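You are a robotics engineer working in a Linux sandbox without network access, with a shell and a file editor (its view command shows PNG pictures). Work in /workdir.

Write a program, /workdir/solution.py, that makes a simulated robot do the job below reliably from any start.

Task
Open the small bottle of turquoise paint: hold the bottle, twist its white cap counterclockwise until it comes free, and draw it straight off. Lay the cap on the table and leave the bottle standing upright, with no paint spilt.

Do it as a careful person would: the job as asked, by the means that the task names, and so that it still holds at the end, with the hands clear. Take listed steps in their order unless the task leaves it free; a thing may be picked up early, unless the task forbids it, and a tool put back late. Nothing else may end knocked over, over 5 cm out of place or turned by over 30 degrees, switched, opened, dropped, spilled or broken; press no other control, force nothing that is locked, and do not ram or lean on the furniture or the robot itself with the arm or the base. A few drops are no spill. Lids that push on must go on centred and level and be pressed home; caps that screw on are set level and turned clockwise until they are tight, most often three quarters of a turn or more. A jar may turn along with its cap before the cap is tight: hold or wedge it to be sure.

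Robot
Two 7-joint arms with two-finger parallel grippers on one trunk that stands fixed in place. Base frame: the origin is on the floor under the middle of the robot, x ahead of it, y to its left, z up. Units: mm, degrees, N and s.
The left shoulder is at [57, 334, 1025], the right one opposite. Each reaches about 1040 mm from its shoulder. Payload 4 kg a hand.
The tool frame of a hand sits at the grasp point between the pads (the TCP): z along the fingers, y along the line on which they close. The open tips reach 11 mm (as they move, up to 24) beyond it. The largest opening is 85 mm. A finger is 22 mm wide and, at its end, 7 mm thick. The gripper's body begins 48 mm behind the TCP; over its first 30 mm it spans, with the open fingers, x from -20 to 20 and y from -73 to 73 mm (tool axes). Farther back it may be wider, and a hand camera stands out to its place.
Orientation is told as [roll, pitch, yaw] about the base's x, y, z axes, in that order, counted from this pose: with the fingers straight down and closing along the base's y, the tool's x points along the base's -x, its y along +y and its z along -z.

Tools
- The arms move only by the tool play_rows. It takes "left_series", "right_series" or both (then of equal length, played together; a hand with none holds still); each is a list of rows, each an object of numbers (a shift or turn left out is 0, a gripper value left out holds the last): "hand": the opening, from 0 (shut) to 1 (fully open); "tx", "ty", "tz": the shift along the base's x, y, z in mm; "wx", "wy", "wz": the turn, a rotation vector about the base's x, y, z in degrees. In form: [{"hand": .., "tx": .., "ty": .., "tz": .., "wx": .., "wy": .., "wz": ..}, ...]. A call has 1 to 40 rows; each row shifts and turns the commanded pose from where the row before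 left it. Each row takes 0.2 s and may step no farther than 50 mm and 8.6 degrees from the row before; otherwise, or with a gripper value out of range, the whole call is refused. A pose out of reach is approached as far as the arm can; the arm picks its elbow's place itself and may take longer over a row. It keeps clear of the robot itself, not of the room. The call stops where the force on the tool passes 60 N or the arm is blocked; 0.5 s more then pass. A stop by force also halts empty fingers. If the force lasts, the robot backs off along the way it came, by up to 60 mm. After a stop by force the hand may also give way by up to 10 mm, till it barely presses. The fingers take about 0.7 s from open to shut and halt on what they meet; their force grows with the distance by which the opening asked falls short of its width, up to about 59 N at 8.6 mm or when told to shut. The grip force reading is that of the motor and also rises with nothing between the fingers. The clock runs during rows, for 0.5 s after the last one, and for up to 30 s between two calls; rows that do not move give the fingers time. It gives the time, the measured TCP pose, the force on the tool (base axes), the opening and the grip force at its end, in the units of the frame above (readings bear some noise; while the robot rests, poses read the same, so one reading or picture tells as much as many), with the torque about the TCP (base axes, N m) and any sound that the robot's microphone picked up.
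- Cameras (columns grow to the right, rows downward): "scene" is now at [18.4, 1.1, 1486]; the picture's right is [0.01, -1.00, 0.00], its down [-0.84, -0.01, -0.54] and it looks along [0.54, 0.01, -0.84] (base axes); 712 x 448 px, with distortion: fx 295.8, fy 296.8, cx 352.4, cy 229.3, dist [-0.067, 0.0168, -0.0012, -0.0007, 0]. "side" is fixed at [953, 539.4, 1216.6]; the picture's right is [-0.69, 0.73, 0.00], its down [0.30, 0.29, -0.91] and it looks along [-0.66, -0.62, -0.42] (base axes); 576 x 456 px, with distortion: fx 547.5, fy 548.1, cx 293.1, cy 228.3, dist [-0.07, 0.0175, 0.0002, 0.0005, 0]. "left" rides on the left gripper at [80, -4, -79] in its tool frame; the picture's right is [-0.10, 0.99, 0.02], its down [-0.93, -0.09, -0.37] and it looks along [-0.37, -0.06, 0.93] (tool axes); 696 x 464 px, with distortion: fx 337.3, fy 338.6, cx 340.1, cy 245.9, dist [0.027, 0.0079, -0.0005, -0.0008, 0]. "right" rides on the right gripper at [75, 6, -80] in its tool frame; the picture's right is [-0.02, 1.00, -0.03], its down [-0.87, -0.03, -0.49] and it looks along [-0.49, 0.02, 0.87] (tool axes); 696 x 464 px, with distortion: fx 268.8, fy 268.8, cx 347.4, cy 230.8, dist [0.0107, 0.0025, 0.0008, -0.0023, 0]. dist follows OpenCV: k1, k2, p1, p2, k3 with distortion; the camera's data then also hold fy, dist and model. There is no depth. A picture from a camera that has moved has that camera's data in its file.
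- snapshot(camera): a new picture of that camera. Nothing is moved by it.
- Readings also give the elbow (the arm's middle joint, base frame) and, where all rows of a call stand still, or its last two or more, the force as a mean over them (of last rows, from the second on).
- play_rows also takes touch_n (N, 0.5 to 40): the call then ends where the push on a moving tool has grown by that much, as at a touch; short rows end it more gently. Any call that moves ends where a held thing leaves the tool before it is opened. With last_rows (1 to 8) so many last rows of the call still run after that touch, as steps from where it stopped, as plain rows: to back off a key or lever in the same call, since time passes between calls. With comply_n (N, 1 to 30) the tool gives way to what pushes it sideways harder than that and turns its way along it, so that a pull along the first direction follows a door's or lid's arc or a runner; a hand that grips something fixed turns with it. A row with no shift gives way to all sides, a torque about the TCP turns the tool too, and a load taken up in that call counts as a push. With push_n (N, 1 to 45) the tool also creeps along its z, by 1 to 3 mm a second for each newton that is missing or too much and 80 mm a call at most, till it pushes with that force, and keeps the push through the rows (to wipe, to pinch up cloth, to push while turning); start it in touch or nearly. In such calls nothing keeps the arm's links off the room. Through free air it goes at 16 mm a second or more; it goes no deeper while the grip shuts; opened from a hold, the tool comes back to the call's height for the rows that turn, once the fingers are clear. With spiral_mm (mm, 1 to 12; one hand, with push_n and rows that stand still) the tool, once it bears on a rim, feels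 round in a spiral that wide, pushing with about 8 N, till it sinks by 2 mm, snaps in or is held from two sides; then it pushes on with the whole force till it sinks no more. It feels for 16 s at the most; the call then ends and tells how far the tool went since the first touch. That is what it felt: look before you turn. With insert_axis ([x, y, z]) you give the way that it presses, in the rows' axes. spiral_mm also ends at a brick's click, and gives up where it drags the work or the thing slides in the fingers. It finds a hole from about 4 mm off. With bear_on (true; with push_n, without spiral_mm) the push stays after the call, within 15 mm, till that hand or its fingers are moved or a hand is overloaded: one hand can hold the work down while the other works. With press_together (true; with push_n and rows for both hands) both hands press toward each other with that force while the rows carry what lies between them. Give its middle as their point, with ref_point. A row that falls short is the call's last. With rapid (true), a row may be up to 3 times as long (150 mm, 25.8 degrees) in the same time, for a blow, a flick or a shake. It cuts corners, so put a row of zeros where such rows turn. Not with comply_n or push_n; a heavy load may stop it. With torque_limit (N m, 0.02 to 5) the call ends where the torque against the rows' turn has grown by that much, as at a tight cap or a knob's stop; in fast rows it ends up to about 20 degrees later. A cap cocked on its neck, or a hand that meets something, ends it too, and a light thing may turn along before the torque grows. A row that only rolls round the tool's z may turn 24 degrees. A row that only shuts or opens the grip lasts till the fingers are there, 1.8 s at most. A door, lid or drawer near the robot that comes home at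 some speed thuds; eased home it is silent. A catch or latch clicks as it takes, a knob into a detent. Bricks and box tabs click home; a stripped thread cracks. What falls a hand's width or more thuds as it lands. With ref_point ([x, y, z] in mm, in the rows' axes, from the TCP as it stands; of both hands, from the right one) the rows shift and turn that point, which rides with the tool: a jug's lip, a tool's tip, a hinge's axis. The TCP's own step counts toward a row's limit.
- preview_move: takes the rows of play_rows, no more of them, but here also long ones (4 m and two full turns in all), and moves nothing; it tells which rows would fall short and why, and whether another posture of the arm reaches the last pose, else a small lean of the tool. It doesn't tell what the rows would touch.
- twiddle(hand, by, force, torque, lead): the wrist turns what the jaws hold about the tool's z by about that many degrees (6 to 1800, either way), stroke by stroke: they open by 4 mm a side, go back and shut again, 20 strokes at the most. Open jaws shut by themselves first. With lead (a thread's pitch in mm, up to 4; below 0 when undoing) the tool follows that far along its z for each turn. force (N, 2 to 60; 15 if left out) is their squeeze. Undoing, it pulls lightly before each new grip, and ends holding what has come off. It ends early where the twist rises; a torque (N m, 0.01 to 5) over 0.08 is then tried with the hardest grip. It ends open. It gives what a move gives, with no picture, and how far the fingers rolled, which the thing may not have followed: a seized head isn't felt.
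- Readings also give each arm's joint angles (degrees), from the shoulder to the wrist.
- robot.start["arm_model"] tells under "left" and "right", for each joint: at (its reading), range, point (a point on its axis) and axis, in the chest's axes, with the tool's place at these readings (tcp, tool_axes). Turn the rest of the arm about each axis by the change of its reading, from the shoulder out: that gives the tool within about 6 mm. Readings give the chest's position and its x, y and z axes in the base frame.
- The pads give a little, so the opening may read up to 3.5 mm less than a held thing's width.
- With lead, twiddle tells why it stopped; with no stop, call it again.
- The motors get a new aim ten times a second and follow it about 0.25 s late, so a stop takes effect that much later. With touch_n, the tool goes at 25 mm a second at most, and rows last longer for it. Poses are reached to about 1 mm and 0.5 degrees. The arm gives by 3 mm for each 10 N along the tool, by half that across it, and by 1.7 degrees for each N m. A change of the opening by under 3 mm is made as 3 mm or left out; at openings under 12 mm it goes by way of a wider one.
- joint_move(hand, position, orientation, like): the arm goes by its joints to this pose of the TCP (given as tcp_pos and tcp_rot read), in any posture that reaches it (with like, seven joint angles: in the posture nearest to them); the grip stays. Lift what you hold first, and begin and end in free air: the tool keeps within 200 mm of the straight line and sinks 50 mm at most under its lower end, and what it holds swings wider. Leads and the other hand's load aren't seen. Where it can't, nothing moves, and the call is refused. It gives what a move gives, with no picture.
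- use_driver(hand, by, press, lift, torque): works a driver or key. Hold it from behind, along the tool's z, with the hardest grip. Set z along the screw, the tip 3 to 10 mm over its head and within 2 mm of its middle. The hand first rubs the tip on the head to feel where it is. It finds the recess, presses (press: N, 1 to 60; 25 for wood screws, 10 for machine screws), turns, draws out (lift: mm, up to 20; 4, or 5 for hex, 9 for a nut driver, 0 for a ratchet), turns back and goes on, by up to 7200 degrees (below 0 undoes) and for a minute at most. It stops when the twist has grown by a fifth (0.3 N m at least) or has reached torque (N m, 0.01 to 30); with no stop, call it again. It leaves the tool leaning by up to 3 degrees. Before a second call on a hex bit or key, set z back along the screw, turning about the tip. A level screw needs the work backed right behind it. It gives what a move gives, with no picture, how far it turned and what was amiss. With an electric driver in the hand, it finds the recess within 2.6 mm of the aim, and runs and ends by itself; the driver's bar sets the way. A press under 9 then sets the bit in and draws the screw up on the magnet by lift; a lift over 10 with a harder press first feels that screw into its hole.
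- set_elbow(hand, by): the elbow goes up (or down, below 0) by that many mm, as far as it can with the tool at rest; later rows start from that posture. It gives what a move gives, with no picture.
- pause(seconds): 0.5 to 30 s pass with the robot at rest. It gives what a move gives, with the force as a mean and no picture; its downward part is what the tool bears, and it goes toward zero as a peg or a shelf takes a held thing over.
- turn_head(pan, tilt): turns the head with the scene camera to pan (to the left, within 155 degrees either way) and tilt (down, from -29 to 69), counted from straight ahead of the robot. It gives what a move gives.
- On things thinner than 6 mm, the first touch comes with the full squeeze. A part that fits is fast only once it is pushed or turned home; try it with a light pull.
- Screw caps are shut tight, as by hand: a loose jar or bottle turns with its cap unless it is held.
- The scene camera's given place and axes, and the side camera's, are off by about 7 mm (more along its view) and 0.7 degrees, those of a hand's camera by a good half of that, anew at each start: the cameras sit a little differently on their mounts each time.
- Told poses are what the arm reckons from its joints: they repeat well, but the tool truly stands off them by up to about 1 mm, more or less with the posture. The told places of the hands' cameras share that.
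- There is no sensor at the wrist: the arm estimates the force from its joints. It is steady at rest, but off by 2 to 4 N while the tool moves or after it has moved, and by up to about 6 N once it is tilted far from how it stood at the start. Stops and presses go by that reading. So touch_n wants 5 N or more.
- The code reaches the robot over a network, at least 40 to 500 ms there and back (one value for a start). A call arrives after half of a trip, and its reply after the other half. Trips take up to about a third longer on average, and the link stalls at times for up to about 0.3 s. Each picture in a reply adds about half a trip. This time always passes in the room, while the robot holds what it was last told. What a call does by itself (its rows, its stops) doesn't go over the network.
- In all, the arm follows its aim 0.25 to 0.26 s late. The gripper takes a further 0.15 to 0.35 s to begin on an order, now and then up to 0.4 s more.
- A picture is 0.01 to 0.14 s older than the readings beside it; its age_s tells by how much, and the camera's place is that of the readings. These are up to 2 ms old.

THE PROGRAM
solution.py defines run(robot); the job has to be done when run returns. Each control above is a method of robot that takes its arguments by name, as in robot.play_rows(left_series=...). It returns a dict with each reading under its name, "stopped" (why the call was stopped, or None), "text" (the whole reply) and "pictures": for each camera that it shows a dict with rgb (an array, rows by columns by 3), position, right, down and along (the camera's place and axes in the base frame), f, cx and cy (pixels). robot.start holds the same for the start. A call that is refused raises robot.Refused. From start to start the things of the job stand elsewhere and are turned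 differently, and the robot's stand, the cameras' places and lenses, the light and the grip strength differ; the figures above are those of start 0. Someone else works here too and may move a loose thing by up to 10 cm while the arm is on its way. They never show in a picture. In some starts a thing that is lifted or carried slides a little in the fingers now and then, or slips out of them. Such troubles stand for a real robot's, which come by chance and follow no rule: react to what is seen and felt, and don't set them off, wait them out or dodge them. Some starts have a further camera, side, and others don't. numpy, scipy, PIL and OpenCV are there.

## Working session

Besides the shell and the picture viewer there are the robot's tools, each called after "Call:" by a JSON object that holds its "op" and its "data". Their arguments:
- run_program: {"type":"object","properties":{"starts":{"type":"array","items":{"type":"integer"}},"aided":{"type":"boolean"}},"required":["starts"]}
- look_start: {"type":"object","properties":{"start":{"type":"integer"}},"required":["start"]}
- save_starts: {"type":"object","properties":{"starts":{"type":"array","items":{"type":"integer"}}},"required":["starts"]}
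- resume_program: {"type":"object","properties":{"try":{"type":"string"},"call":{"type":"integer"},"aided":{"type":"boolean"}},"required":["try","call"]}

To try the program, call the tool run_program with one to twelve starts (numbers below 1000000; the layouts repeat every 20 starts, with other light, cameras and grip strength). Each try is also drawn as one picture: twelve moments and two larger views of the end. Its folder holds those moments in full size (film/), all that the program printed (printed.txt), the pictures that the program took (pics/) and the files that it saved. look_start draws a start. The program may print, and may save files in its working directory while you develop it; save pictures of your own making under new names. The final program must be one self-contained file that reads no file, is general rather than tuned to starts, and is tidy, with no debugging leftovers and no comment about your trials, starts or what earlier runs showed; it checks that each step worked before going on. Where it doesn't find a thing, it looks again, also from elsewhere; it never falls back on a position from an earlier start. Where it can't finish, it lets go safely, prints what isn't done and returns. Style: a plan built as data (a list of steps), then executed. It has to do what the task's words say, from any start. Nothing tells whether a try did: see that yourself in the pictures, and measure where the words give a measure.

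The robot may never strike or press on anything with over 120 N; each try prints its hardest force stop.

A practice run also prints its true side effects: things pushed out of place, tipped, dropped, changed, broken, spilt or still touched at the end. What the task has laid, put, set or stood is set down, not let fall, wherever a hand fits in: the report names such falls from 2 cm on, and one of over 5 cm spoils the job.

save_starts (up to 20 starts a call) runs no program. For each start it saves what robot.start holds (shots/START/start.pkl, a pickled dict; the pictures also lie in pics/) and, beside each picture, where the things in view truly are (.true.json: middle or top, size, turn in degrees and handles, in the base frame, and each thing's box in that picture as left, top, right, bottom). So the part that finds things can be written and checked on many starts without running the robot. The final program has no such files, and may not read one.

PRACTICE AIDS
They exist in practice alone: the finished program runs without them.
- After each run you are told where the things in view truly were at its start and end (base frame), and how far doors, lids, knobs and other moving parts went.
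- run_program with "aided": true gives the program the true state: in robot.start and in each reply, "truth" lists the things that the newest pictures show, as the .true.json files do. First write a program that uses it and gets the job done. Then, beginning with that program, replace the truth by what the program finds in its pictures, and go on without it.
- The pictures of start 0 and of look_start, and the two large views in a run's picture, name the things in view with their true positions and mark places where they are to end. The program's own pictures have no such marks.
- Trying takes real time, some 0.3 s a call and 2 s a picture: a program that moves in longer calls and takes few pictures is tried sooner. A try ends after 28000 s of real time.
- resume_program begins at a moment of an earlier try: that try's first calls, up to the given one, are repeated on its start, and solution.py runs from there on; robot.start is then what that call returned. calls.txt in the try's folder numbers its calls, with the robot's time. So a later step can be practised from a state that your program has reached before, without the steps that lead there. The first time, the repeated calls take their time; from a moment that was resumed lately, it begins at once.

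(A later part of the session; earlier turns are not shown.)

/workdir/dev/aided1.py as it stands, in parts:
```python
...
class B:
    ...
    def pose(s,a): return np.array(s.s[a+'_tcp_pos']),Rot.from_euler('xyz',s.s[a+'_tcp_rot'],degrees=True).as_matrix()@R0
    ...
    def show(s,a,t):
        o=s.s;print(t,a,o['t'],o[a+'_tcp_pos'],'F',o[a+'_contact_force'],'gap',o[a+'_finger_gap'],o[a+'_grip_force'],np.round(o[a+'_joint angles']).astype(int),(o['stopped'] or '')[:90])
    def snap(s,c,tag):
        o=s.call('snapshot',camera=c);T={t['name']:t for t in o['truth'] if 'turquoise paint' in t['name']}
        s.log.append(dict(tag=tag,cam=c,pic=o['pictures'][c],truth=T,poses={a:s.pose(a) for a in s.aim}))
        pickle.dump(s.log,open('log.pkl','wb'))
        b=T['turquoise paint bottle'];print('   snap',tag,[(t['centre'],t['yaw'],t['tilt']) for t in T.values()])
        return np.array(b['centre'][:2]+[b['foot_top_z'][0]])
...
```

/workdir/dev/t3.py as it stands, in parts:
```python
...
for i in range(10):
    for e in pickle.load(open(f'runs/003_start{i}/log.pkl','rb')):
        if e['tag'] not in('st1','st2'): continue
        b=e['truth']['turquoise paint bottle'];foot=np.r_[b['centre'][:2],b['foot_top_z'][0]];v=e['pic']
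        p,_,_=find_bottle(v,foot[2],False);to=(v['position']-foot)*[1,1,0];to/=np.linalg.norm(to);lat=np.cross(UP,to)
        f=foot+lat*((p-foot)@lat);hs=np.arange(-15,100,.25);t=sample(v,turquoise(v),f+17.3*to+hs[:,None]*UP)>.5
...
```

```bash
cd /workdir && cat > solution.py <<'E'
"""Open the small bottle of turquoise paint and lay its cap on the table.

One hand (the holder) takes the standing bottle from the side and, if need be,
brings it within reach of the other hand (the turner). The turner comes from
above, unscrews the cap stroke by stroke, draws it off and lays it down.
Units are mm, degrees and N, in the robot's base frame.
"""
from collections import namedtuple

import cv2
import numpy as np
from scipy import ndimage
from scipy.spatial.transform import Rotation

UP = np.array([0.0, 0.0, 1.0])
FINGERS_DOWN = np.diag([-1.0, 1.0, -1.0])

# The robot.
FULL_OPENING = 85
SHUT_TIP_LENGTH = 23.6      # how far shut fingers reach beyond the TCP
SIDE_REACH = 985            # from the shoulder, with the fingers nearly level
TOP_REACH = 680             # from the shoulder, with the fingers straight down
TOP_POSTURE = [10, 20, 0, 90, 0, 35, 0]
SIDE_POSTURE = [10, 45, -20, 115, 10, -45, 25]
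TOUCH = 6                   # a push that counts as a touch
BUMP = 12                   # a push that must not arise on a free way

# The bottle, and where the hands take it.
BOTTLE_HEIGHT = 100
CAP_HEIGHT = 15
CAP_RADIUS = 15.3
HOLD_HEIGHT = 48
HOLD_DIP = 12
CAP_GRIP_HEIGHT = 10        # of the TCP over the cap's top
STROKE = 80
THREAD_PITCH = 3
MOST_STROKES = 16
DRAW_OFF = 22
APPROACH = [(100, 40), (45, 0), (3, 0)]     # TCP behind and above the hold

# Where to look from: TCP x, TCP y outward, dip of the hands, pan of the head.
Lookout = namedtuple("Lookout", "x y dip pan")
LOOKOUTS = [Lookout(540, 220, 55, 0), Lookout(500, 380, 40, 20),
            Lookout(600, 150, 40, -20)]
LOOKOUT_HEIGHT = 1050

# The map of the space in front of the robot.
CELL = 4.0
MAP_X = np.arange(400, 1040, CELL)
MAP_Y = np.arange(-640, 640, CELL)


class Setback(Exception):
    """A step did not work out."""


def require(condition, trouble):
    if not condition:
        raise Setback(trouble)


# ------------------------------------------------------------------ geometry

def direction(heading):
    return np.array([np.cos(np.radians(heading)), np.sin(np.radians(heading)), 0.0])


def bearing(origin, points):
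    way = points - origin
    return np.degrees(np.arctan2(way[..., 1], way[..., 0]))


def apart(origin, points):
    """Distance as seen from above."""
    return np.linalg.norm((points - origin)[..., :2], axis=-1)


def at_height(point, z):
    return np.array([point[0], point[1], z])


def attitude(heading, dip):
    """Tool axes: fingers along heading and dipped below level, camera on top."""
    cos, sin = np.cos(np.radians(dip)), np.sin(np.radians(dip))
    z = cos * direction(heading) - sin * UP
    x = sin * direction(heading) + cos * UP
    return np.column_stack([x, np.cross(z, x), z])


def grid(xs, ys, z):
    x, y = np.meshgrid(xs, ys, indexing="ij")
    return np.stack([x, y, np.full(x.shape, float(z))], -1)


def patch(middle, span, step):
    """Points of a level square around middle."""
    offsets = np.arange(-span, span + step / 2, step)
    return grid(middle[0] + offsets, middle[1] + offsets, middle[2]).reshape(-1, 3)


def rings(radius, heights, angles=(-50, -25, 0, 25, 50)):
    return np.array([radius * direction(a) + h * UP for h in heights for a in angles])


# -------------------------------------------------------------------- vision

# Points on and beside the bottle, from its foot, with x toward the camera.
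FOOT_BAND = rings(17, (4, 13, 22))
LABEL = rings(17, (28, 44, 60))
SHOULDER = rings(17, (67, 72, 77))
NECK = rings(13, (92, 97, 102), (-25, 0, 25))
BESIDE = np.vstack([rings(21.5, (7, 19, 68, 75), (-85, 85)), rings(17, (-4,))])
CIRCLE = rings(1, (0,), range(0, 360, 10))


def project(view, points):
    """Rows and columns at which points show in a picture."""
    way = points - view["position"]
    depth = way @ view["along"]
    depth = np.where(depth > 10, depth, np.nan)
    x, y = way @ view["right"] / depth, way @ view["down"] / depth
    k1, k2, p1, p2, k3 = view.get("dist", np.zeros(5))
    r2 = x * x + y * y
    gain = np.where(r2 < 3, 1 + r2 * (k1 + r2 * (k2 + r2 * k3)), np.nan)
    u = x * gain + 2 * p1 * x * y + p2 * (r2 + 2 * x * x)
    v = y * gain + 2 * p2 * x * y + p1 * (r2 + 2 * y * y)
    return view["cy"] + view.get("fy", view["f"]) * v, view["cx"] + view["f"] * u


def sample(view, image, points):
    """The image's values at points in space; NaN where they are out of view."""
    pixels = np.nan_to_num(project(view, points), nan=-9)
    return ndimage.map_coordinates(image, pixels, order=1, cval=np.nan)


def blur(image, sigma):
    return cv2.GaussianBlur(image.astype(np.float32), (0, 0), sigma)


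def peak(points, scores, within):
    """The middle of the points that score nearly as well as the best."""
    weights = np.maximum(scores - scores.max() + within, 0)
    return weights @ points / weights.sum()


def grain(view):
    """Fine texture, with its contrast evened out."""
    grey = np.log(view["rgb"].mean(2) + 10)
    detail = blur(grey, 1.2) - blur(grey, 4)
    return detail / np.sqrt(blur(detail ** 2, 6) + 1e-5)


def turquoise(view):
    """From 0 to 1 for each pixel."""
    red, green, _ = np.moveaxis(blur(view["rgb"], 0.8), 2, 0)
    return np.clip(((green - red) / (green + red + 20) - 0.08) / 0.12, 0, 1)


def whiteness(view):
    return np.log(blur(view["rgb"], 0.8).min(2) + 10)


def find_table(views):
    """Rough height of the table and a map of its bare cells, or None.

    The grain in two pictures from different places matches only on the table's
    own plane, which tells the table from the floor and from what stands on it.
    """
    grains = [grain(view) for view in views]

    def flattened(z):
        cells = grid(MAP_X, MAP_Y, z)
        return [sample(view, image, cells) for view, image in zip(views, grains)]

    def match(z):
        return np.nanmean(np.multiply(*flattened(z)))

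    height = max(np.arange(600, 900, 4.0), key=match)
    if match(height) < 0.25:
        return None
    first, second = np.nan_to_num(flattened(height))
    power = np.sqrt(blur(first ** 2, 2.5) * blur(second ** 2, 2.5))
    flat = (blur(first * second, 2.5) > 0.6 * power) & (first * second != 0)
    colour = np.log(blur(views[0]["rgb"], 1.5) + 10)
    tint = sample(views[0], colour[..., 0] - colour[..., 2], grid(MAP_X, MAP_Y, height))
    return height, flat & (np.abs(tint - np.median(tint[flat])) < 0.25)


def share(view, image, feet, pattern):
    """Mean of the image over a pattern that stands at each foot, facing the camera."""
    facing = (view["position"] - feet) * [1, 1, 0]
    facing /= np.linalg.norm(facing, axis=-1, keepdims=True) + 1e-9
    axes = np.stack([facing, np.cross(UP, facing), np.broadcast_to(UP, facing.shape)], -2)
    values = sample(view, image, feet[..., None, :] + pattern @ axes)
    seen = np.isfinite(values).sum(-1)
    mean = np.nansum(values, -1) / np.maximum(seen, 1)
    return np.where(seen > len(pattern) / 2, mean, np.nan)


def bottle_scores(view, paint, feet):
    """How well an upright bottle at each foot explains the turquoise in view."""
    band, label, shoulder, beside = (
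        share(view, paint, feet, part) for part in (FOOT_BAND, LABEL, SHOULDER, BESIDE))
    band = np.where(np.isnan(band), 0.8 * shoulder, band)
    return np.nan_to_num(np.sqrt(band * shoulder) * (1 - label) * (1 - beside))


def find_bottle(view, places):
    """The foot of the upright bottle, near one of the places, and its score."""
    paint = turquoise(view)
    feet = places[share(view, paint, places, rings(17, (72,), (0,))) > 0.3]
    if not len(feet):
        return None, 0.0
    feet = patch(feet[bottle_scores(view, paint, feet).argmax()], 14, 1)
    scores = bottle_scores(view, paint, feet)
    if scores.max() < 0.35:
        return None, 0.0
    return peak(feet, scores, 0.08), scores.max()


def is_open(view, foot):
    """Without its white cap the bottle shows a turquoise neck."""
    return share(view, turquoise(view), foot, NECK) > 0.5


def find_cap(view, places):
    """The middle of the cap's white top, among the places, or None."""
    white = whiteness(view)
    inside, outside = (
        sample(view, white, places[:, None] + (CAP_RADIUS + margin) * CIRCLE)
        for margin in (-1.8, 1.8))
    scores = np.clip(np.nan_to_num(inside - outside) / 0.35, -1, 1).mean(1)
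    if scores.max() < 0.5:
        return None
    near = apart(places[scores.argmax()], places) < 8
    return peak(places[near], scores[near], 0.06)


# --------------------------------------------------------------------- robot

class Arm:
    """One arm with its gripper and camera; keeps track of the commanded pose."""

    def __init__(self, robot, readings, name):
        self.robot, self.readings, self.name = robot, readings, name
        self.outward = 1 if name == "left" else -1
        self.shoulder = np.array([57.0, 334.0 * self.outward, 1025.0])
        self.aim, self.axes = self.measured_pose()
        self.squeezing = False

    def measured_pose(self):
        turn = Rotation.from_euler("xyz", self.readings[f"{self.name}_tcp_rot"], degrees=True)
        return np.array(self.readings[f"{self.name}_tcp_pos"]), turn.as_matrix() @ FINGERS_DOWN

    @property
    def gap(self):
        return self.readings[f"{self.name}_finger_gap"]

    @property
    def holding(self):
        return self.squeezing and self.gap > 8

    def look(self):
        return self.robot.snapshot(camera=self.name)["pictures"][self.name]

    def play(self, rows, **stops):
        reply = self.robot.play_rows(**{f"{self.name}_series": rows}, **stops)
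        self.readings.update(reply)
        return reply["stopped"]

    def fingers(self, opening):
        self.squeezing = opening == 0
        for _ in range(3):
            stopped = self.play([{"hand": opening / FULL_OPENING}, {"tz": 0}, {"tz": 0}])
            if not stopped and (self.squeezing or abs(self.gap - opening) < 5):
                return
        raise Setback(f"the {self.name} fingers are blocked")

    def try_move(self, goal, axes=None, speed=120, **stops):
        """Go straight toward a pose; tell whether the hand got there."""
        axes = self.axes if axes is None else axes
        shift = goal - self.aim
        turn = Rotation.from_matrix(axes @ self.axes.T).as_rotvec(degrees=True)
        count = max(np.linalg.norm(shift) / (0.2 * speed), np.linalg.norm(turn) / 8, 1)
        count = min(int(np.ceil(count)), 40)
        steps = (np.concatenate([shift, turn]) / count).tolist()
        row = dict(zip(("tx", "ty", "tz", "wx", "wy", "wz"), steps))
        stopped = self.play([row] * count, **stops)
        return self.settle(goal, axes, stopped)

    def settle(self, goal, axes, stopped):
        """Note where a move has left the hand; tell whether that is its goal."""
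        self.aim, self.axes = self.measured_pose()
        askew = np.degrees(Rotation.from_matrix(axes @ self.axes.T).magnitude())
        if stopped or np.linalg.norm(goal - self.aim) > 5 or askew > 5:
            return False
        self.aim, self.axes = goal, axes
        return True

    def move(self, goal, axes=None, speed=120, **stops):
        require(self.try_move(goal, axes, speed, **stops),
                f"the {self.name} hand did not get to {np.round(goal)}")

    def ease(self, goal, axes=None):
        """Move slowly, giving up at a light bump."""
        self.move(goal, axes, speed=25, touch_n=BUMP)

    def swing(self, goal, axes, posture):
        """Go through free air by the joints, into the given kind of posture."""
        angles = Rotation.from_matrix(axes @ FINGERS_DOWN).as_euler("xyz", degrees=True)
        reply = self.robot.joint_move(hand=self.name, position=goal.tolist(),
                                      orientation=angles.tolist(), like=posture)
        self.readings.update(reply)
        require(self.settle(goal, axes, reply["stopped"]),
                f"the {self.name} arm did not get to {np.round(goal)}")

    def rise_to(self, z):
        if self.aim[2] < z:
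            self.move(at_height(self.aim, z), speed=80)

    def feel_down(self, lowest):
        """Sink until something is met; give the TCP's height there, or None."""
        while self.aim[2] > lowest + 0.1:
            goal = at_height(self.aim, max(lowest, self.aim[2] - 50))
            if not self.try_move(goal, speed=6, touch_n=TOUCH):
                return self.aim[2]
        return None


class Job:
    """What is known so far."""

    def __init__(self, robot):
        self.robot = robot
        readings = dict(robot.start)
        self.arms = [Arm(robot, readings, name) for name in ("left", "right")]
        self.holder, self.turner = self.arms
        self.table = None           # height of the table top
        self.room = None            # for each map cell, the bare table around it
        self.table_felt = False
        self.foot = None            # middle of the bottle's foot
        self.heading = None         # the way the holder's fingers point
        self.cap = None             # middle of the cap's top

    @property
    def cells(self):
        return grid(MAP_X, MAP_Y, self.table)

    def best_cell(self, allowed, cost):
        return self.cells[allowed][cost[allowed].argmin()] if allowed.any() else None


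# --------------------------------------------------------------------- steps

def go_to_lookout(job, lookout):
    for arm in sorted(job.arms, key=lambda arm: arm.outward * arm.aim[1]):
        goal = np.array([lookout.x, lookout.y * arm.outward, LOOKOUT_HEIGHT], float)
        if np.linalg.norm(goal - arm.aim) > 60 or arm.axes[2, 0] < 0.3:
            if job.table is not None:
                arm.rise_to(job.table + 220)
            arm.swing(goal, attitude(0, lookout.dip), TOP_POSTURE)


def survey_table(job):
    for lookout in LOOKOUTS:
        go_to_lookout(job, lookout)
        findings = []
        for arm in job.arms:
            first = arm.look()
            arm.move(arm.aim + 50 * direction(0))
            findings.append(find_table([first, arm.look()]))
        if any(findings):
            heights, bare = zip(*filter(None, findings))
            job.table = np.mean(heights)
            job.room = CELL * ndimage.distance_transform_edt(np.any(bare, 0))
            return
    raise Setback("the table was not seen")


def seek_bottle(job):
    for lookout in LOOKOUTS:
        go_to_lookout(job, lookout)
        job.robot.turn_head(pan=lookout.pan, tilt=45)
        sightings = []
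        for camera in ("scene", "left", "right"):
            view = job.robot.snapshot(camera=camera)["pictures"][camera]
            foot, score = find_bottle(view, job.cells)
            if foot is not None and not is_open(view, foot):
                sightings.append((score, foot))
        if sightings:
            job.foot = max(sightings, key=lambda sighting: sighting[0])[1]
            return
    raise Setback("no upright turquoise bottle was seen")


def feel_table(job):
    """Measure the table's height with the fingertips, well away from the bottle."""
    if job.table_felt:
        return
    arm = min(job.arms, key=lambda arm: apart(arm.shoulder, job.foot))
    allowed = ((job.room > 35) & (apart(job.foot, job.cells) > 200)
               & (apart(arm.shoulder, job.cells) < TOP_REACH))
    spot = job.best_cell(allowed, apart(arm.aim, job.cells))
    require(spot is not None, "no bare table is within reach")
    lookout = arm.aim, arm.axes
    arm.fingers(0)
    arm.move(spot + 160 * UP, attitude(0, 90))
    arm.move(spot + (SHUT_TIP_LENGTH + 30) * UP)
    met = arm.feel_down(job.table + SHUT_TIP_LENGTH - 35)
    arm.rise_to(job.table + 160)
    arm.move(*lookout)
    arm.fingers(FULL_OPENING)
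    require(met is not None, "the table was not felt where it was seen")
    job.table, job.table_felt = met - SHUT_TIP_LENGTH, True
    job.foot = at_height(job.foot, job.table)


def work_spot(job, holder, turner):
    """The nearest place for the bottle that suits both hands, or None."""
    if apart(holder.shoulder, job.foot) > SIDE_REACH:
        return None
    if apart(turner.shoulder, job.foot) < TOP_REACH - 5:
        return job.foot
    allowed = ((job.room > 45) & (apart(turner.shoulder, job.cells) < TOP_REACH - 20)
               & (apart(holder.shoulder, job.cells) < SIDE_REACH - 50))
    return job.best_cell(allowed, apart(job.foot, job.cells))


def share_work(job):
    """Give the hands the parts that move the bottle least."""
    ways = {}
    for pair in (tuple(job.arms), tuple(job.arms[::-1])):
        spot = work_spot(job, *pair)
        if spot is not None:
            ways[pair] = (apart(job.foot, spot), apart(pair[1].shoulder, spot))
    require(ways, "the bottle is out of reach")
    job.holder, job.turner = min(ways, key=ways.get)
    slant = np.interp(apart(job.holder.shoulder, job.foot), [600, SIDE_REACH], [25, 0])
    job.heading = bearing(job.holder.shoulder, job.foot) - job.holder.outward * slant


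def confirm_bottle(job, within):
    """See with the holder's camera that the bottle stands where it is thought to."""
    view = job.holder.look()
    foot, _ = find_bottle(view, patch(job.foot, within, 3))
    require(foot is not None and apart(job.foot, foot) < within,
            "the bottle does not stand where it did")
    job.foot = foot
    return view


def hold_point(job, back, up):
    return job.foot + (HOLD_HEIGHT + up) * UP - back * direction(job.heading)


def close_on_bottle(job):
    job.holder.fingers(50)
    job.holder.fingers(0)
    require(27 < job.holder.gap < 40, "the bottle is not between the fingers")


def hold_bottle(job):
    holder = job.holder
    holder.swing(hold_point(job, 110, 180), attitude(job.heading, 25), SIDE_POSTURE)
    confirm_bottle(job, 50)
    for back, up in APPROACH:
        go = holder.move if up else holder.ease
        go(hold_point(job, back, up), attitude(job.heading, HOLD_DIP))
        confirm_bottle(job, 15 if up else 10)
    close_on_bottle(job)


def stand_bottle(job):
    met = job.holder.feel_down(job.table + HOLD_HEIGHT - 10)
    require(met is not None, "the table was not felt under the bottle")


def bring_bottle_near(job):
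    if apart(job.turner.shoulder, job.foot) < TOP_REACH:
        return
    holder = job.holder
    spot = work_spot(job, holder, job.turner)
    require(spot is not None, "there is no room for the bottle within reach")
    holder.move(holder.aim + 12 * UP, speed=20)
    holder.move(holder.aim + spot - job.foot, speed=40)
    job.foot = spot
    require(holder.holding, "the bottle slipped from the fingers")
    stand_bottle(job)
    holder.fingers(60)
    confirm_bottle(job, 20)
    holder.ease(hold_point(job, *APPROACH[-1]))
    close_on_bottle(job)


def centre_over_cap(job):
    """Sight the cap with the wrist turned two ways, which cancels the camera's offset."""
    turner, near = job.turner, job.foot + BOTTLE_HEIGHT * UP
    turner.fingers(FULL_OPENING)
    turner.move(near + 100 * UP, attitude(job.heading + STROKE / 2, 78))
    equations, sightings = [], []
    for turn in (STROKE / 2 + 20, -STROKE / 2):
        turner.move(near + 50 * UP, attitude(job.heading + turn, 90))
        seen = find_cap(turner.look(), patch(near, 25, 0.5))
        require(seen is not None, "the cap was not seen on the bottle")
        equations.append(np.hstack([np.eye(2), turner.axes[:2, :2]]))
        sightings.append(seen[:2])
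    middle = np.linalg.solve(np.vstack(equations), np.concatenate(sightings))
    job.cap = at_height(middle, near[2])
    require(apart(near, job.cap) < 18, "the two hands' cameras disagree on the cap")


def straddle_cap(job):
    """Feel the cap's top, then lower the open fingers on both sides of it."""
    turner = job.turner
    turner.fingers(0)
    turner.move(job.cap + (SHUT_TIP_LENGTH + 12) * UP, speed=40)
    met = turner.feel_down(job.cap[2] + SHUT_TIP_LENGTH - 12)
    require(met is not None, "the cap's top was not felt")
    job.cap = at_height(job.cap, met - SHUT_TIP_LENGTH)
    turner.move(job.cap + (SHUT_TIP_LENGTH + 8) * UP, speed=40)
    turner.fingers(44)
    turner.ease(job.cap + CAP_GRIP_HEIGHT * UP)


def unscrew_cap(job):
    """Turn counterclockwise in strokes until a light pull draws the cap straight off."""
    turner = job.turner
    begin, end = (attitude(job.heading + turn, 90) for turn in (-STROKE / 2, STROKE / 2))
    for stroke in range(1, MOST_STROKES + 1):
        risen = THREAD_PITCH * min(stroke * STROKE / 360, 1)
        grip = job.cap + (CAP_GRIP_HEIGHT + risen) * UP
        turner.fingers(0)
        require(turner.holding and job.holder.holding, "the grip on cap or bottle was lost")
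        turner.move(grip, end, torque_limit=3)
        if turner.try_move(grip + DRAW_OFF * UP, speed=5, touch_n=TOUCH):
            require(turner.holding, "the fingers slid off the cap")
            return
        require(turner.holding, "the cap slipped from the fingers")
        turner.move(grip, speed=15)
        turner.fingers(44)
        turner.move(grip, begin)
    raise Setback("the cap does not come free")


def lay_cap(job):
    turner, cells = job.turner, job.cells
    distance = apart(job.foot, cells)
    beyond_holder = (cells - job.foot) @ direction(job.heading) > 0.2 * distance
    allowed = ((job.room > 35) & (distance > 115) & beyond_holder
               & (apart(turner.shoulder, cells) < TOP_REACH))
    spot = job.best_cell(allowed, distance - 2 * np.minimum(job.room, 90))
    require(spot is not None, "there is no room for the cap on the table")
    resting = job.table + CAP_HEIGHT + CAP_GRIP_HEIGHT
    turner.move(at_height(spot, turner.aim[2]), speed=70)
    turner.move(at_height(spot, resting + 18), speed=70)
    met = turner.feel_down(resting - 10)
    require(turner.holding, "the cap slipped from the fingers")
    require(met is not None, "the table was not felt under the cap")
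    turner.fingers(55)
    turner.rise_to(job.table + 150)
    job.cap = find_cap(turner.look(), patch(spot + CAP_HEIGHT * UP, 30, 1))
    require(job.cap is not None, "the cap was not seen where it was laid")


def release_bottle(job):
    holder = job.holder
    stand_bottle(job)
    holder.fingers(FULL_OPENING)
    holder.ease(holder.aim - 50 * direction(job.heading))
    holder.move(hold_point(job, 110, 40), speed=80)


def check_bottle(job):
    require(is_open(confirm_bottle(job, 25), job.foot), "the bottle does not look open")


def let_go(job):
    """Set down whatever is held and take the hands up, clear of everything."""
    if job.table is None:
        return
    for arm in (job.turner, job.holder):
        try:
            if arm.holding:
                arm.feel_down(job.table + 15)
            arm.fingers(55 if arm is job.turner else FULL_OPENING)
            arm.rise_to(job.table + 160)
        except (Setback, job.robot.Refused) as trouble:
            print(f"While letting go: {trouble}")


# ---------------------------------------------------------------------- plan

Step = namedtuple("Step", "name action fallback")
PLAN = [
    Step("survey the table", survey_table, survey_table),
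    Step("find the bottle", seek_bottle, seek_bottle),
    Step("feel the table's height", feel_table, survey_table),
    Step("choose the hands' parts", share_work, seek_bottle),
    Step("take hold of the bottle", hold_bottle, seek_bottle),
    Step("bring the bottle within reach", bring_bottle_near, None),
    Step("centre the hand over the cap", centre_over_cap, None),
    Step("set the fingers around the cap", straddle_cap, None),
    Step("unscrew the cap and draw it off", unscrew_cap, None),
    Step("lay the cap on the table", lay_cap, None),
    Step("let go of the bottle", release_bottle, None),
    Step("see that the bottle stands open", check_bottle, None),
]
MOST_SETBACKS = 6


def run(robot):
    job, index, setbacks = Job(robot), 0, 0
    while index < len(PLAN):
        step = PLAN[index]
        try:
            step.action(job)
            index += 1
        except (Setback, robot.Refused) as trouble:
            print(f"Could not {step.name}: {trouble}")
            setbacks += 1
            if step.fallback is None or setbacks > MOST_SETBACKS:
                let_go(job)
                print("Not done: " + "; ".join(left.name for left in PLAN[index:]))
                return
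            index = [other.action for other in PLAN].index(step.fallback)
    print("Done: the bottle stands open and its cap lies on the table.")
E
cp solution.py dev/main.py
cat > dev/trace.py <<'E'


# ---- DEV TRACE (not part of the final program)
import pickle as _pk, time as _tm
_run=run;_T=open('trace.txt','w');_LOG=[]
def _w(*a): print(*a,file=_T,flush=True)
def _r(x): return None if x is None else np.round(x,1).tolist()
class _Spy:
    def __init__(s,r): s.r=r;s.start=r.start;s.Refused=r.Refused;s.n=0
    def __getattr__(s,name):
        def f(**k):
            o=getattr(s.r,name)(**k);s.n+=1
            if name=='snapshot':
                T={t['name']:t for t in o.get('truth',[]) if 'turquoise paint' in t['name']}
                _LOG.append(dict(tag=_STEP[0],n=s.n,cam=k['camera'],pic=o['pictures'][k['camera']],truth=T))
                _w(s.n,'snap',k['camera'],[(t['centre'],t['yaw'],t['tilt']) for t in T.values()]);return o
            a=k.get('hand') or ('left' if 'left_series' in k else 'right')
            rows=k.get(a+'_series',[]);tot=[round(sum(r.get(q,0) for r in rows)) for q in('tx','ty','tz','wz')]
            extra=[l for l in o['text'].split('\n') if not l.startswith(('t:','left','right','chest','head','stopped'))]
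            _w(s.n,name[:5],a[0],tot,o['t'],o[a+'_tcp_pos'],'F',o[a+'_contact_force'],'Tz',o[a+'_torque'][2],'gap',o[a+'_finger_gap'],o[a+'_grip_force'],np.round(o[a+'_joint angles']).astype(int).tolist(),(o['stopped'] or '').split('; the commanded')[0][:170],*extra,list(o.get('pictures',{})) or '')
            return o
        return f
_STEP=['']
def _wrap(n):
    g=globals()[n]
    def f(*a,**k):
        o=g(*a,**k);_w('     ',n,[_r(x) if np.ndim(x) else (x if x is None else round(float(x),2)) for x in o] if isinstance(o,tuple) else (o if isinstance(o,(bool,np.bool_)) else _r(o)));return o
    globals()[n]=f
for _n in('find_bottle','find_cap','is_open'): _wrap(_n)
def run(robot):
    import sys
    acts={s.action.__code__ for s in PLAN}
    def prof(fr,ev,arg):
        if fr.f_code in acts:
            j=fr.f_locals['job']
            if ev=='call': _STEP[0]=fr.f_code.co_name;_w('==',_STEP[0])
            elif ev=='return': _w('   -> table',_r(j.table),'foot',_r(j.foot),'cap',_r(j.cap),'heading',_r(j.heading))
    sys.setprofile(prof)
    try: _run(_Spy(robot))
    finally:
        sys.setprofile(None);_pk.dump(_LOG,open('log.pkl','wb'))
E
cat dev/main.py dev/trace.py > solution.py
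cat > dev/t2.py <<'E'
import pickle,time,sys
sys.path.insert(0,'dev')
from main import *
f=lambda a:'(%s)'%','.join('%.0f'%x for x in a)
for i in range(10):
    L=pickle.load(open(f'runs/003_start{i}/log.pkl','rb'));print(i,end=' ')
    for e in L:
        b=e['truth'].get('turquoise paint bottle')
        if b is None: continue
        foot=np.r_[b['centre'][:2],b['foot_top_z'][0]]
        if e['tag'] in('sv1','scene','st0','st1','st2','st3','end'):
            p,s=find_bottle(e['pic'],grid(MAP_X,MAP_Y,foot[2]))
            print(e['tag'],None if p is None else f((p-foot)[:2])+'%.2f'%s+'O'*bool(is_open(e['pic'],p)),end=' ')
        if e['tag']=='laid':
            c=np.array(e['truth']['turquoise paint bottle cap']['centre'])+7.5*UP;p=find_cap(e['pic'],patch(c,30,1));print('laid',None if p is None else f((p-c)[:2]),end=' ')
    print()
E
python3 dev/t2.py
```

```text
0 sv1 (3,-1)0.47 sv1 (7,9)0.99 scene (6,16)0.70 st0 (3,5)0.78 st1 (5,6)1.00 st2 (3,4)1.00 st3 (0,2)0.83 laid (1,3) end (6,9)1.00O 
1 sv1 (4,0)0.80 sv1 None scene (7,2)0.84 st0 (-8,-3)0.83 st1 (-7,-3)1.00 st2 (-8,-5)1.00 st3 (-9,-6)0.89 laid (1,4) end (-5,-2)1.00O 
2 sv1 (-2,-6)0.95 sv1 (4,6)0.53 scene (14,-0)0.70 st0 (-2,3)0.80 st1 (-1,1)1.00 st2 (-2,2)0.98 st3 (-4,5)0.72 laid (-0,-8) end (1,-2)1.00O 
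3 sv1 (1,4)0.48 sv1 (4,-13)0.87 scene (11,-12)0.74 st0 (8,2)0.74 st1 (7,3)0.92 st2 (8,2)0.90 st3 (9,3)0.74 laid (-2,4) end (6,1)0.91O 
4 sv1 (2,1)0.81 sv1 (-3,2)0.96 scene (2,0)0.73 st0 (-2,3)0.84 st1 (-0,4)1.00 st2 (-0,4)1.00 st3 (-0,4)0.94 laid (-1,2) end (1,4)1.00O 
5 sv1 (9,-8)0.88 sv1 (-4,4)0.99 scene (13,11)0.62 st0 (-2,1)0.70 st1 (-1,2)0.92 st2 (0,3)0.98 st3 (-1,2)0.91 laid (4,4) end (-0,4)1.00O 
6 sv1 None sv1 None scene (-16,9)0.75 st0 (-1,2)0.83 st1 (-0,3)0.93 st2 (-2,2)0.93 st3 (-3,-0)0.78 laid (1,3) end (1,4)0.96O 
7 sv1 (3,2)0.59 sv1 (0,-2)0.90 scene (-1,12)0.81 st0 (3,2)0.75 st1 (4,5)0.99 st2 (4,4)0.98 st3 (4,4)0.90 laid (-0,3) end (5,4)0.99O 
8 sv1 (0,-4)0.80 sv1 None scene (8,-15)0.75 st0 (-6,-0)0.86 st1 (-5,0)1.00 st2 (-5,0)1.00 st3 (-5,-1)0.89 laid (3,-0) end (-3,1)1.00O 
9 sv1 (1,-1)0.92 sv1 (-2,-2)0.89 scene (4,3)0.78 st0 (-0,0)0.76 st1 (-1,-0)0.97 st2 (-2,0)0.94 st3 (-2,1)0.79 
```

Call:
{"op": "run_program", "data": {"starts": [21,22,25,29]}}

```text
start 21: the program ran to its end; ended at 155 s after 81 calls; force stops 0; side effects: none; picture: runs/005_start21/film.png
truly, at the start (base frame, mm): turquoise paint bottle middle [801.0, 246.0, 803.0], turned 122.0 degrees; turquoise paint bottle cap middle [801.0, 246.0, 847.0], turned 122.0 degrees
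truly, at the end (base frame, mm): turquoise paint bottle middle [715.0, 265.0, 803.0], turned 121.0 degrees; turquoise paint bottle cap middle [714.0, 378.0, 762.0], turned 82.0 degrees; small blue brush middle [897.0, 154.0, 759.0], turned 102.0 degrees; black timer case middle [953.0, 294.0, 802.0], turned -126.0 degrees; cream rosette middle [854.0, 23.0, 758.0], turned -37.0 degrees; white mixing cup middle [970.0, 506.0, 771.0], turned -84.0 degrees; turntable plate middle [897.0, 642.0, 797.0], turned to -0.0 degrees (shut 0.0, open 360.0); upturned cap of gold paint middle [1025.0, 394.0, 764.0], turned -94.0 degrees; gold paint bottle cap middle [1046.0, 456.0, 847.0], turned -68.0 degrees; turntable stand middle [897.0, 642.0, 772.0], turned -141.0 degrees; gold paint bottle middle [1046.0, 456.0, 803.0], turned -68.0 degrees; winged plaque middle [1114.0, 242.0, 763.0], turned -90.0 degrees; rinse jar middle [1080.0, 587.0, 800.0], turned -121.0 degrees
truly, parts that move: turntable plate turns from 0 (shut) to 360 (open) degrees: -0 at the start, -0 to -0 on the way, -0 at the end
Done: the bottle stands open and its cap lies on the table.

start 22: the program ran to its end; ended at 158 s after 73 calls; force stops 0; side effects: none; picture: runs/005_start22/film.png
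truly, at the start (base frame, mm): turquoise paint bottle middle [587.0, -18.0, 805.0], turned 47.0 degrees; turquoise paint bottle cap middle [587.0, -18.0, 849.0], turned 47.0 degrees
truly, at the end (base frame, mm): turquoise paint bottle middle [585.0, -22.0, 805.0], turned 48.0 degrees; turquoise paint bottle cap middle [695.0, -91.0, 764.0], turned 9.0 degrees; cream rosette middle [900.0, -119.0, 760.0], turned -49.0 degrees; small blue brush middle [953.0, 15.0, 761.0], turned 49.0 degrees; square-cornered wood block middle [1016.0, -135.0, 763.0], turned 0.0 degrees; glue gun cord middle [902.0, -364.0, 765.0]; black timer case middle [941.0, 182.0, 799.0], turned -127.0 degrees; powdered wood tag middle [1001.0, -261.0, 759.0], turned -84.0 degrees
Done: the bottle stands open and its cap lies on the table.

start 25: the program ran to its end; ended at 167 s after 71 calls; force stops 0; side effects: none; picture: runs/005_start25/film.png
truly, at the start (base frame, mm): turquoise paint bottle middle [834.0, 121.0, 804.0], turned -124.0 degrees; turquoise paint bottle cap middle [834.0, 121.0, 848.0], turned -124.0 degrees; cream rosette middle [889.0, -41.0, 759.0], turned -74.0 degrees
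truly, at the end (base frame, mm): turquoise paint bottle middle [690.0, 151.0, 804.0], turned -129.0 degrees; turquoise paint bottle cap middle [690.0, 151.0, 851.0], turned 111.0 degrees; small blue brush middle [928.0, 156.0, 760.0], turned 110.0 degrees; cream rosette middle [889.0, -41.0, 759.0], turned -74.0 degrees; black timer case middle [994.0, 277.0, 800.0], turned -126.0 degrees
Could not unscrew the cap and draw it off: the left hand did not get to [690. 151. 868.]
Not done: unscrew the cap and draw it off; lay the cap on the table; let go of the bottle; see that the bottle stands open

start 29: the program ran to its end; ended at 174 s after 81 calls; force stops 0; side effects: none; picture: runs/005_start29/film.png
truly, at the start (base frame, mm): turquoise paint bottle middle [774.0, -2.0, 805.0], turned 55.0 degrees; turquoise paint bottle cap middle [774.0, -2.0, 849.0], turned 55.0 degrees
truly, at the end (base frame, mm): turquoise paint bottle middle [664.0, 74.0, 805.0], turned 54.0 degrees; turquoise paint bottle cap middle [717.0, 172.0, 764.0], turned 16.0 degrees; white mixing cup middle [1026.0, 202.0, 773.0], turned -116.0 degrees; black timer case middle [1027.0, 47.0, 804.0], turned -136.0 degrees; cream rosette middle [872.0, -177.0, 760.0], turned -91.0 degrees; upturned cap of gold paint middle [1058.0, 120.0, 766.0], turned -47.0 degrees; small blue brush middle [959.0, -152.0, 761.0], turned 90.0 degrees; turntable plate middle [1068.0, 428.0, 799.0], turned to 0.0 degrees (shut 0.0, open 360.0)
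truly, parts that move: turntable plate turns from 0 (shut) to 360 (open) degrees: 0 at the start, 0 to 0 on the way, 0 at the end
Done: the bottle stands open and its cap lies on the table.
```

```bash
cd /workdir; cut -c1-250 runs/005_start25/trace.txt | sed 's/the force on the tool changed by as much as was asked/TOUCH/' | awk '/== feel_table/{p=1} p' | grep -v "\[0, 0, 0, 0\].*gap \(8\|4\|5\|6\)"
```

```text
== feel_table
13 play_ l [0, 0, 0, 0] 33.9 [589.9, 220.5, 1050.1] F [-1.2, 0.3, 3.9] Tz 0.06 gap 0.0 57.0 [29, 12, 14, 104, 12, 32, -24]  
14 play_ l [38, 0, -134, 0] 36.0 [627.8, 219.1, 916.5] F [-1.8, -0.2, 2.3] Tz 0.08 gap 0.0 57.6 [16, 42, 9, 68, -7, 70, -6]  
15 play_ l [0, 0, -106, 0] 37.9 [628.0, 220.0, 809.4] F [-1.3, -0.2, 2.0] Tz -0.03 gap 0.0 57.4 [15, 50, 8, 76, -8, 55, -5]  
16 play_ l [0, 0, -50, 0] 44.7 [628.1, 219.8, 779.9] F [-0.6, 0.5, 3.0] Tz -0.01 gap 0.0 57.7 [15, 52, 8, 76, -8, 52, -5] stopped in row 29 (left hand): TOUCH 
17 play_ l [0, 0, 136, 0] 47.4 [627.9, 220.6, 915.6] F [-0.9, -0.1, 1.4] Tz -0.04 gap 0.0 57.3 [15, 42, 9, 69, -6, 69, -6]  
18 play_ l [-38, 0, 134, 0] 49.6 [589.2, 220.5, 1048.8] F [-0.4, 0.4, 2.1] Tz -0.03 gap 0.0 57.5 [30, 12, 16, 104, 11, 32, -23]  
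   -> table 756.3 foot [835.8, 112.1, 756.3] cap None heading None
== share_work
   -> table 756.3 foot [835.8, 112.1, 756.3] cap None heading 35.5
== hold_bottle
21 snap right []
      find_bottle [[840.1, 121.0, 756.3], 0.81]
22 play_ r [13, 15, -140, 0] 58.7 [758.8, 62.3, 845.4] F [0.0, -2.9, 0.9] Tz -0.15 gap 85.0 0.1 [18, 66, -13, 92, 12, -54, 7]  
23 snap right []
      find_bottle [[840.0, 121.9, 756.3], 0.95]
24 play_ r [45, 33, -40, 0] 63.1 [803.5, 95.2, 803.8] F [-0.1, -2.3, -0.3] Tz 0.19 gap 85.0 0.0 [20, 75, -12, 77, 13, -48, 6]  
25 snap right []
      find_bottle [[839.3, 121.9, 756.3], 0.99]
26 play_ r [34, 24, 0, 0] 66.5 [836.7, 119.2, 803.6] F [-0.5, -3.2, -0.7] Tz 0.06 gap 85.0 0.1 [21, 78, -13, 66, 14, -40, 4]  
27 snap right []
      find_bottle [[839.3, 121.7, 756.3], 0.92]
29 play_ r [0, 0, 0, 0] 71.6 [836.9, 119.2, 804.4] F [-0.6, -3.4, -0.7] Tz 0.04 gap 32.5 66.7 [21, 78, -12, 66, 14, -40, 4]  
   -> table 756.3 foot [839.3, 121.7, 756.3] cap None heading 35.5
== bring_bottle_near
30 play_ r [0, 0, 12, 0] 73.2 [836.7, 119.0, 815.6] F [-0.8, -3.8, -1.0] Tz -0.19 gap 32.5 66.3 [21, 76, -13, 67, 13, -40, 4]  
31 play_ r [-147, 34, 0, 0] 77.9 [688.1, 153.3, 816.7] F [0.4, -4.8, -2.5] Tz 0.41 gap 32.5 66.1 [30, 70, -13, 93, -2, -60, 13]  
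32 play_ r [0, 0, -22, 0] 81.5 [688.7, 153.9, 804.4] F [-0.1, -2.9, 1.5] Tz 0.2 gap 32.5 66.5 [31, 71, -13, 92, -2, -61, 13] stopped in row 13 (right hand): TOUCH 
34 snap right []
      find_bottle [[693.6, 154.2, 756.3], 0.8]
35 play_ r [2, -1, 0, 0] 85.2 [691.1, 151.7, 804.3] F [0.2, -3.2, 0.3] Tz 0.19 gap 59.8 0.1 [30, 71, -13, 92, -2, -61, 13]  
37 play_ r [0, 0, 0, 0] 89.5 [690.9, 152.0, 804.4] F [-0.1, -3.1, 0.6] Tz 0.14 gap 31.8 73.2 [30, 71, -13, 92, -2, -61, 13]  
   -> table 756.3 foot [693.6, 154.2, 756.3] cap None heading 35.5
== centre_over_cap
39 play_ l [104, -66, -94, 74] 94.1 [693.4, 154.7, 954.9] F [-0.6, -0.2, 2.8] Tz 0.01 gap 85.0 0.1 [28, 57, 27, 35, -10, 91, -88]  
40 play_ l [0, 0, -50, 20] 95.6 [693.8, 154.7, 905.5] F [-1.2, -1.0, 1.3] Tz 0.1 gap 85.0 0.1 [23, 56, 24, 44, -21, 83, -102]  
41 snap left []
      find_cap [690.1, 153.7, 856.3]
42 play_ l [0, 0, 0, -100] 99.9 [693.2, 154.9, 904.4] F [0.2, -0.9, 0.6] Tz 0.12 gap 85.0 0.1 [17, 56, 6, 43, -4, 82, -9]  
43 snap left []
      find_cap [693.2, 149.9, 856.3]
   -> table 756.3 foot [693.6, 154.2, 756.3] cap [690.0, 150.6, 856.3] heading 35.5
== straddle_cap
44 play_ l [0, 0, 0, 0] 103.2 [693.4, 154.5, 905.1] F [-0.1, -0.7, 1.4] Tz 0.07 gap 0.0 58.1 [17, 56, 6, 43, -5, 82, -9]  
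45 play_ l [-4, -4, -14, 0] 104.5 [689.3, 150.9, 891.2] F [-0.8, 0.3, 1.4] Tz 0.04 gap 0.0 59.1 [18, 56, 5, 46, -4, 79, -9]  
46 play_ l [0, 0, -24, 0] 108.4 [690.0, 150.9, 879.3] F [-0.8, -0.5, 2.5] Tz 0.01 gap 0.0 62.4 [18, 56, 5, 47, -4, 77, -9] stopped in row 15 (left hand): TOUCH 
47 play_ l [0, 0, 8, 0] 109.7 [689.7, 149.7, 887.6] F [-0.4, -0.2, 0.0] Tz -0.19 gap 0.0 58.5 [18, 56, 5, 46, -4, 78, -9]  
49 play_ l [0, 0, -22, 0] 113.8 [689.4, 150.2, 865.3] F [-0.3, -0.4, 3.1] Tz 0.19 gap 44.1 0.1 [18, 57, 5, 48, -4, 76, -9]  
   -> table 756.3 foot [693.6, 154.2, 756.3] cap [690.0, 150.6, 855.7] heading 35.5
== unscrew_cap
50 play_ l [0, 0, 0, 0] 116.0 [689.7, 150.6, 866.2] F [-0.1, 0.9, 3.2] Tz 0.18 gap 30.4 72.7 [18, 57, 5, 48, -4, 76, -9]  
51 play_ l [0, 0, 1, 80] 119.1 [689.7, 150.6, 867.2] F [-0.9, 0.6, 0.6] Tz -0.01 gap 30.4 72.7 [23, 57, 21, 49, -18, 76, -83]  
52 play_ l [0, 0, 22, 0] 121.6 [690.3, 150.4, 870.9] F [-1.6, 0.0, -1.5] Tz -0.05 gap 30.4 72.7 [23, 57, 21, 49, -18, 77, -83] stopped in row 8 (left hand): TOUCH 
53 play_ l [0, 0, -5, 0] 123.0 [689.8, 150.2, 868.2] F [-2.1, 0.0, 3.9] Tz -0.03 gap 30.4 72.8 [23, 57, 21, 49, -18, 76, -83]  
55 play_ l [0, 0, 0, -80] 127.8 [690.0, 150.7, 866.0] F [-1.4, 0.2, 1.8] Tz -0.05 gap 44.1 0.1 [18, 57, 5, 48, -4, 75, -10]  
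56 play_ l [0, 0, 0, 0] 130.0 [690.1, 150.4, 866.0] F [-1.7, 1.7, 2.3] Tz -0.07 gap 30.4 72.7 [18, 57, 5, 48, -4, 76, -10]  
57 play_ l [0, 0, 1, 80] 133.1 [690.1, 150.8, 867.0] F [-1.0, -0.4, 0.8] Tz -0.2 gap 30.4 72.7 [23, 57, 20, 48, -17, 77, -83]  
58 play_ l [0, 0, 22, 0] 135.5 [689.9, 150.8, 870.6] F [-0.6, -0.1, -0.3] Tz -0.16 gap 30.4 72.5 [23, 57, 20, 48, -17, 77, -83] stopped in row 7 (left hand): TOUCH 
59 play_ l [0, 0, -4, 0] 136.8 [690.0, 150.2, 868.0] F [-2.1, 0.4, 4.6] Tz -0.1 gap 30.4 72.2 [23, 57, 20, 48, -17, 77, -83]  
61 play_ l [0, 0, 0, -80] 142.1 [689.8, 150.8, 866.6] F [0.3, 0.5, 1.3] Tz 0.2 gap 43.8 0.1 [17, 56, 4, 48, -3, 75, -10]  
62 play_ l [0, 0, 0, 0] 144.3 [689.7, 150.9, 866.2] F [0.5, 1.2, 1.7] Tz 0.23 gap 30.4 72.9 [17, 56, 4, 48, -3, 75, -10]  
63 play_ l [0, 0, 1, 80] 147.4 [689.8, 151.0, 867.3] F [-0.6, -0.5, 2.2] Tz 0.11 gap 30.4 72.3 [23, 57, 20, 49, -17, 76, -83]  
64 play_ l [0, 0, 22, 0] 151.3 [689.9, 150.1, 878.3] F [0.1, -0.8, -0.6] Tz 0.07 gap 30.4 73.0 [23, 56, 20, 48, -17, 78, -83] stopped in row 14 (left hand): TOUCH 
65 play_ l [0, 0, -11, 0] 153.0 [690.3, 149.5, 873.0] F [-3.3, -1.1, 9.6] Tz 0.1 gap 30.4 73.0 [23, 57, 20, 48, -17, 77, -83]  
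   -> table 756.3 foot [693.6, 154.2, 756.3] cap [690.0, 150.6, 855.7] heading 35.5
66 play_ l [0, 0, -50, 0] 156.0 [690.0, 149.6, 870.2] F [-1.5, 0.2, 1.7] Tz -0.01 gap 30.4 72.7 [23, 57, 19, 49, -17, 77, -83] stopped in row 10 (left hand): TOUCH 
68 play_ l [0, 0, 46, 0] 159.6 [690.0, 150.5, 915.2] F [-0.6, -0.9, 0.3] Tz 0.0 gap 55.3 0.2 [22, 55, 20, 44, -16, 83, -84]  
69 play_ r [0, 0, -33, 0] 161.7 [691.6, 151.6, 804.4] F [0.2, -3.3, 0.6] Tz 0.18 gap 31.8 72.6 [30, 71, -12, 92, -2, -60, 13] stopped in row 5 (right hand): TOUCH 
71 play_ r [0, 0, 112, 0] 166.8 [690.7, 150.8, 914.9] F [-1.6, -4.2, -2.0] Tz -0.07 gap 85.0 0.0 [30, 57, -13, 97, -5, -52, 14]  
```

```bash
cd /workdir && python3 - <<'E'
s=open('/workdir/dev/aided1.py').read()
s=s[:s.index('def run(')]+'''
def run(robot):
    b=B(robot);tw,ho='left','right'
    b.show(tw,'t');b.show(ho,'h');b.snap(ho,'a');b.snap(tw,'a')
    b.go(tw,d=4*UP,step=1);b.show(ho,'h');b.snap(ho,'b')
'''
open('/workdir/solution.py','w').write(s)
E
```

```text
(no output)
```

Call:
{"op": "resume_program", "data": {"try": "runs/005_start25", "call": 64, "aided": true}}

```text
start 25: the program ran to its end; ended at 155 s after 4 calls; force stops 0; side effects: paint turquoise is still touched; paint turquoise/cap is still touched; picture: runs/006_start25/film.png
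truly, at the start (base frame, mm): turquoise paint bottle middle [834.0, 121.0, 804.0], turned -124.0 degrees; turquoise paint bottle cap middle [834.0, 121.0, 848.0], turned -124.0 degrees; cream rosette middle [889.0, -41.0, 759.0], turned -74.0 degrees
truly, at the end (base frame, mm): turquoise paint bottle middle [690.0, 152.0, 816.0], turned -129.0 degrees; turquoise paint bottle cap middle [690.0, 152.0, 863.0], turned 111.0 degrees; small blue brush middle [928.0, 156.0, 760.0], turned 110.0 degrees; cream rosette middle [889.0, -41.0, 759.0], turned -74.0 degrees; black timer case middle [994.0, 277.0, 800.0], turned -126.0 degrees; square-cornered wood block middle [1075.0, -39.0, 762.0], turned 1.0 degrees; black medallion middle [1127.0, 87.0, 758.0], turned -105.0 degrees; winged plaque middle [1135.0, 229.0, 764.0], turned -28.0 degrees
t left 151.3 [689.9, 150.2, 878.4] F [0.1, -0.8, -0.6] gap 30.4 72.6 [ 23  56  20  48 -17  78 -83] stopped in row 14 (left hand): the force on the tool changed by as much as was asked; the 
h right 151.3 [691.3, 152.9, 813.6] F [-0.4, -4.1, 0.4] gap 31.8 73.0 [ 30  70 -13  92  -2 -60  13] stopped in row 14 (left hand): the force on the tool changed by as much as was asked; the 
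   snap a [([690.0, 152.0, 813.0], -129.0, 0), ([690.0, 152.0, 860.0], 111.0, 0)]
   snap a [([690.0, 152.0, 813.0], -129.0, 0), ([690.0, 152.0, 860.0], 111.0, 0)]
go err[ 0.1  0.3 -1.4] left 154.4 [690.0, 150.5, 881.0] F [0.6, -0.8, -3.2] gap 30.4 73.0 [ 23  56  20  48 -16  78 -84] 
h right 154.4 [691.6, 153.4, 816.2] F [0.3, -2.4, 2.5] gap 31.8 72.7 [ 30  70 -13  92  -2 -60  13] 
   snap b [([690.0, 152.0, 816.0], -129.0, 0), ([690.0, 152.0, 863.0], 111.0, 0)]
```

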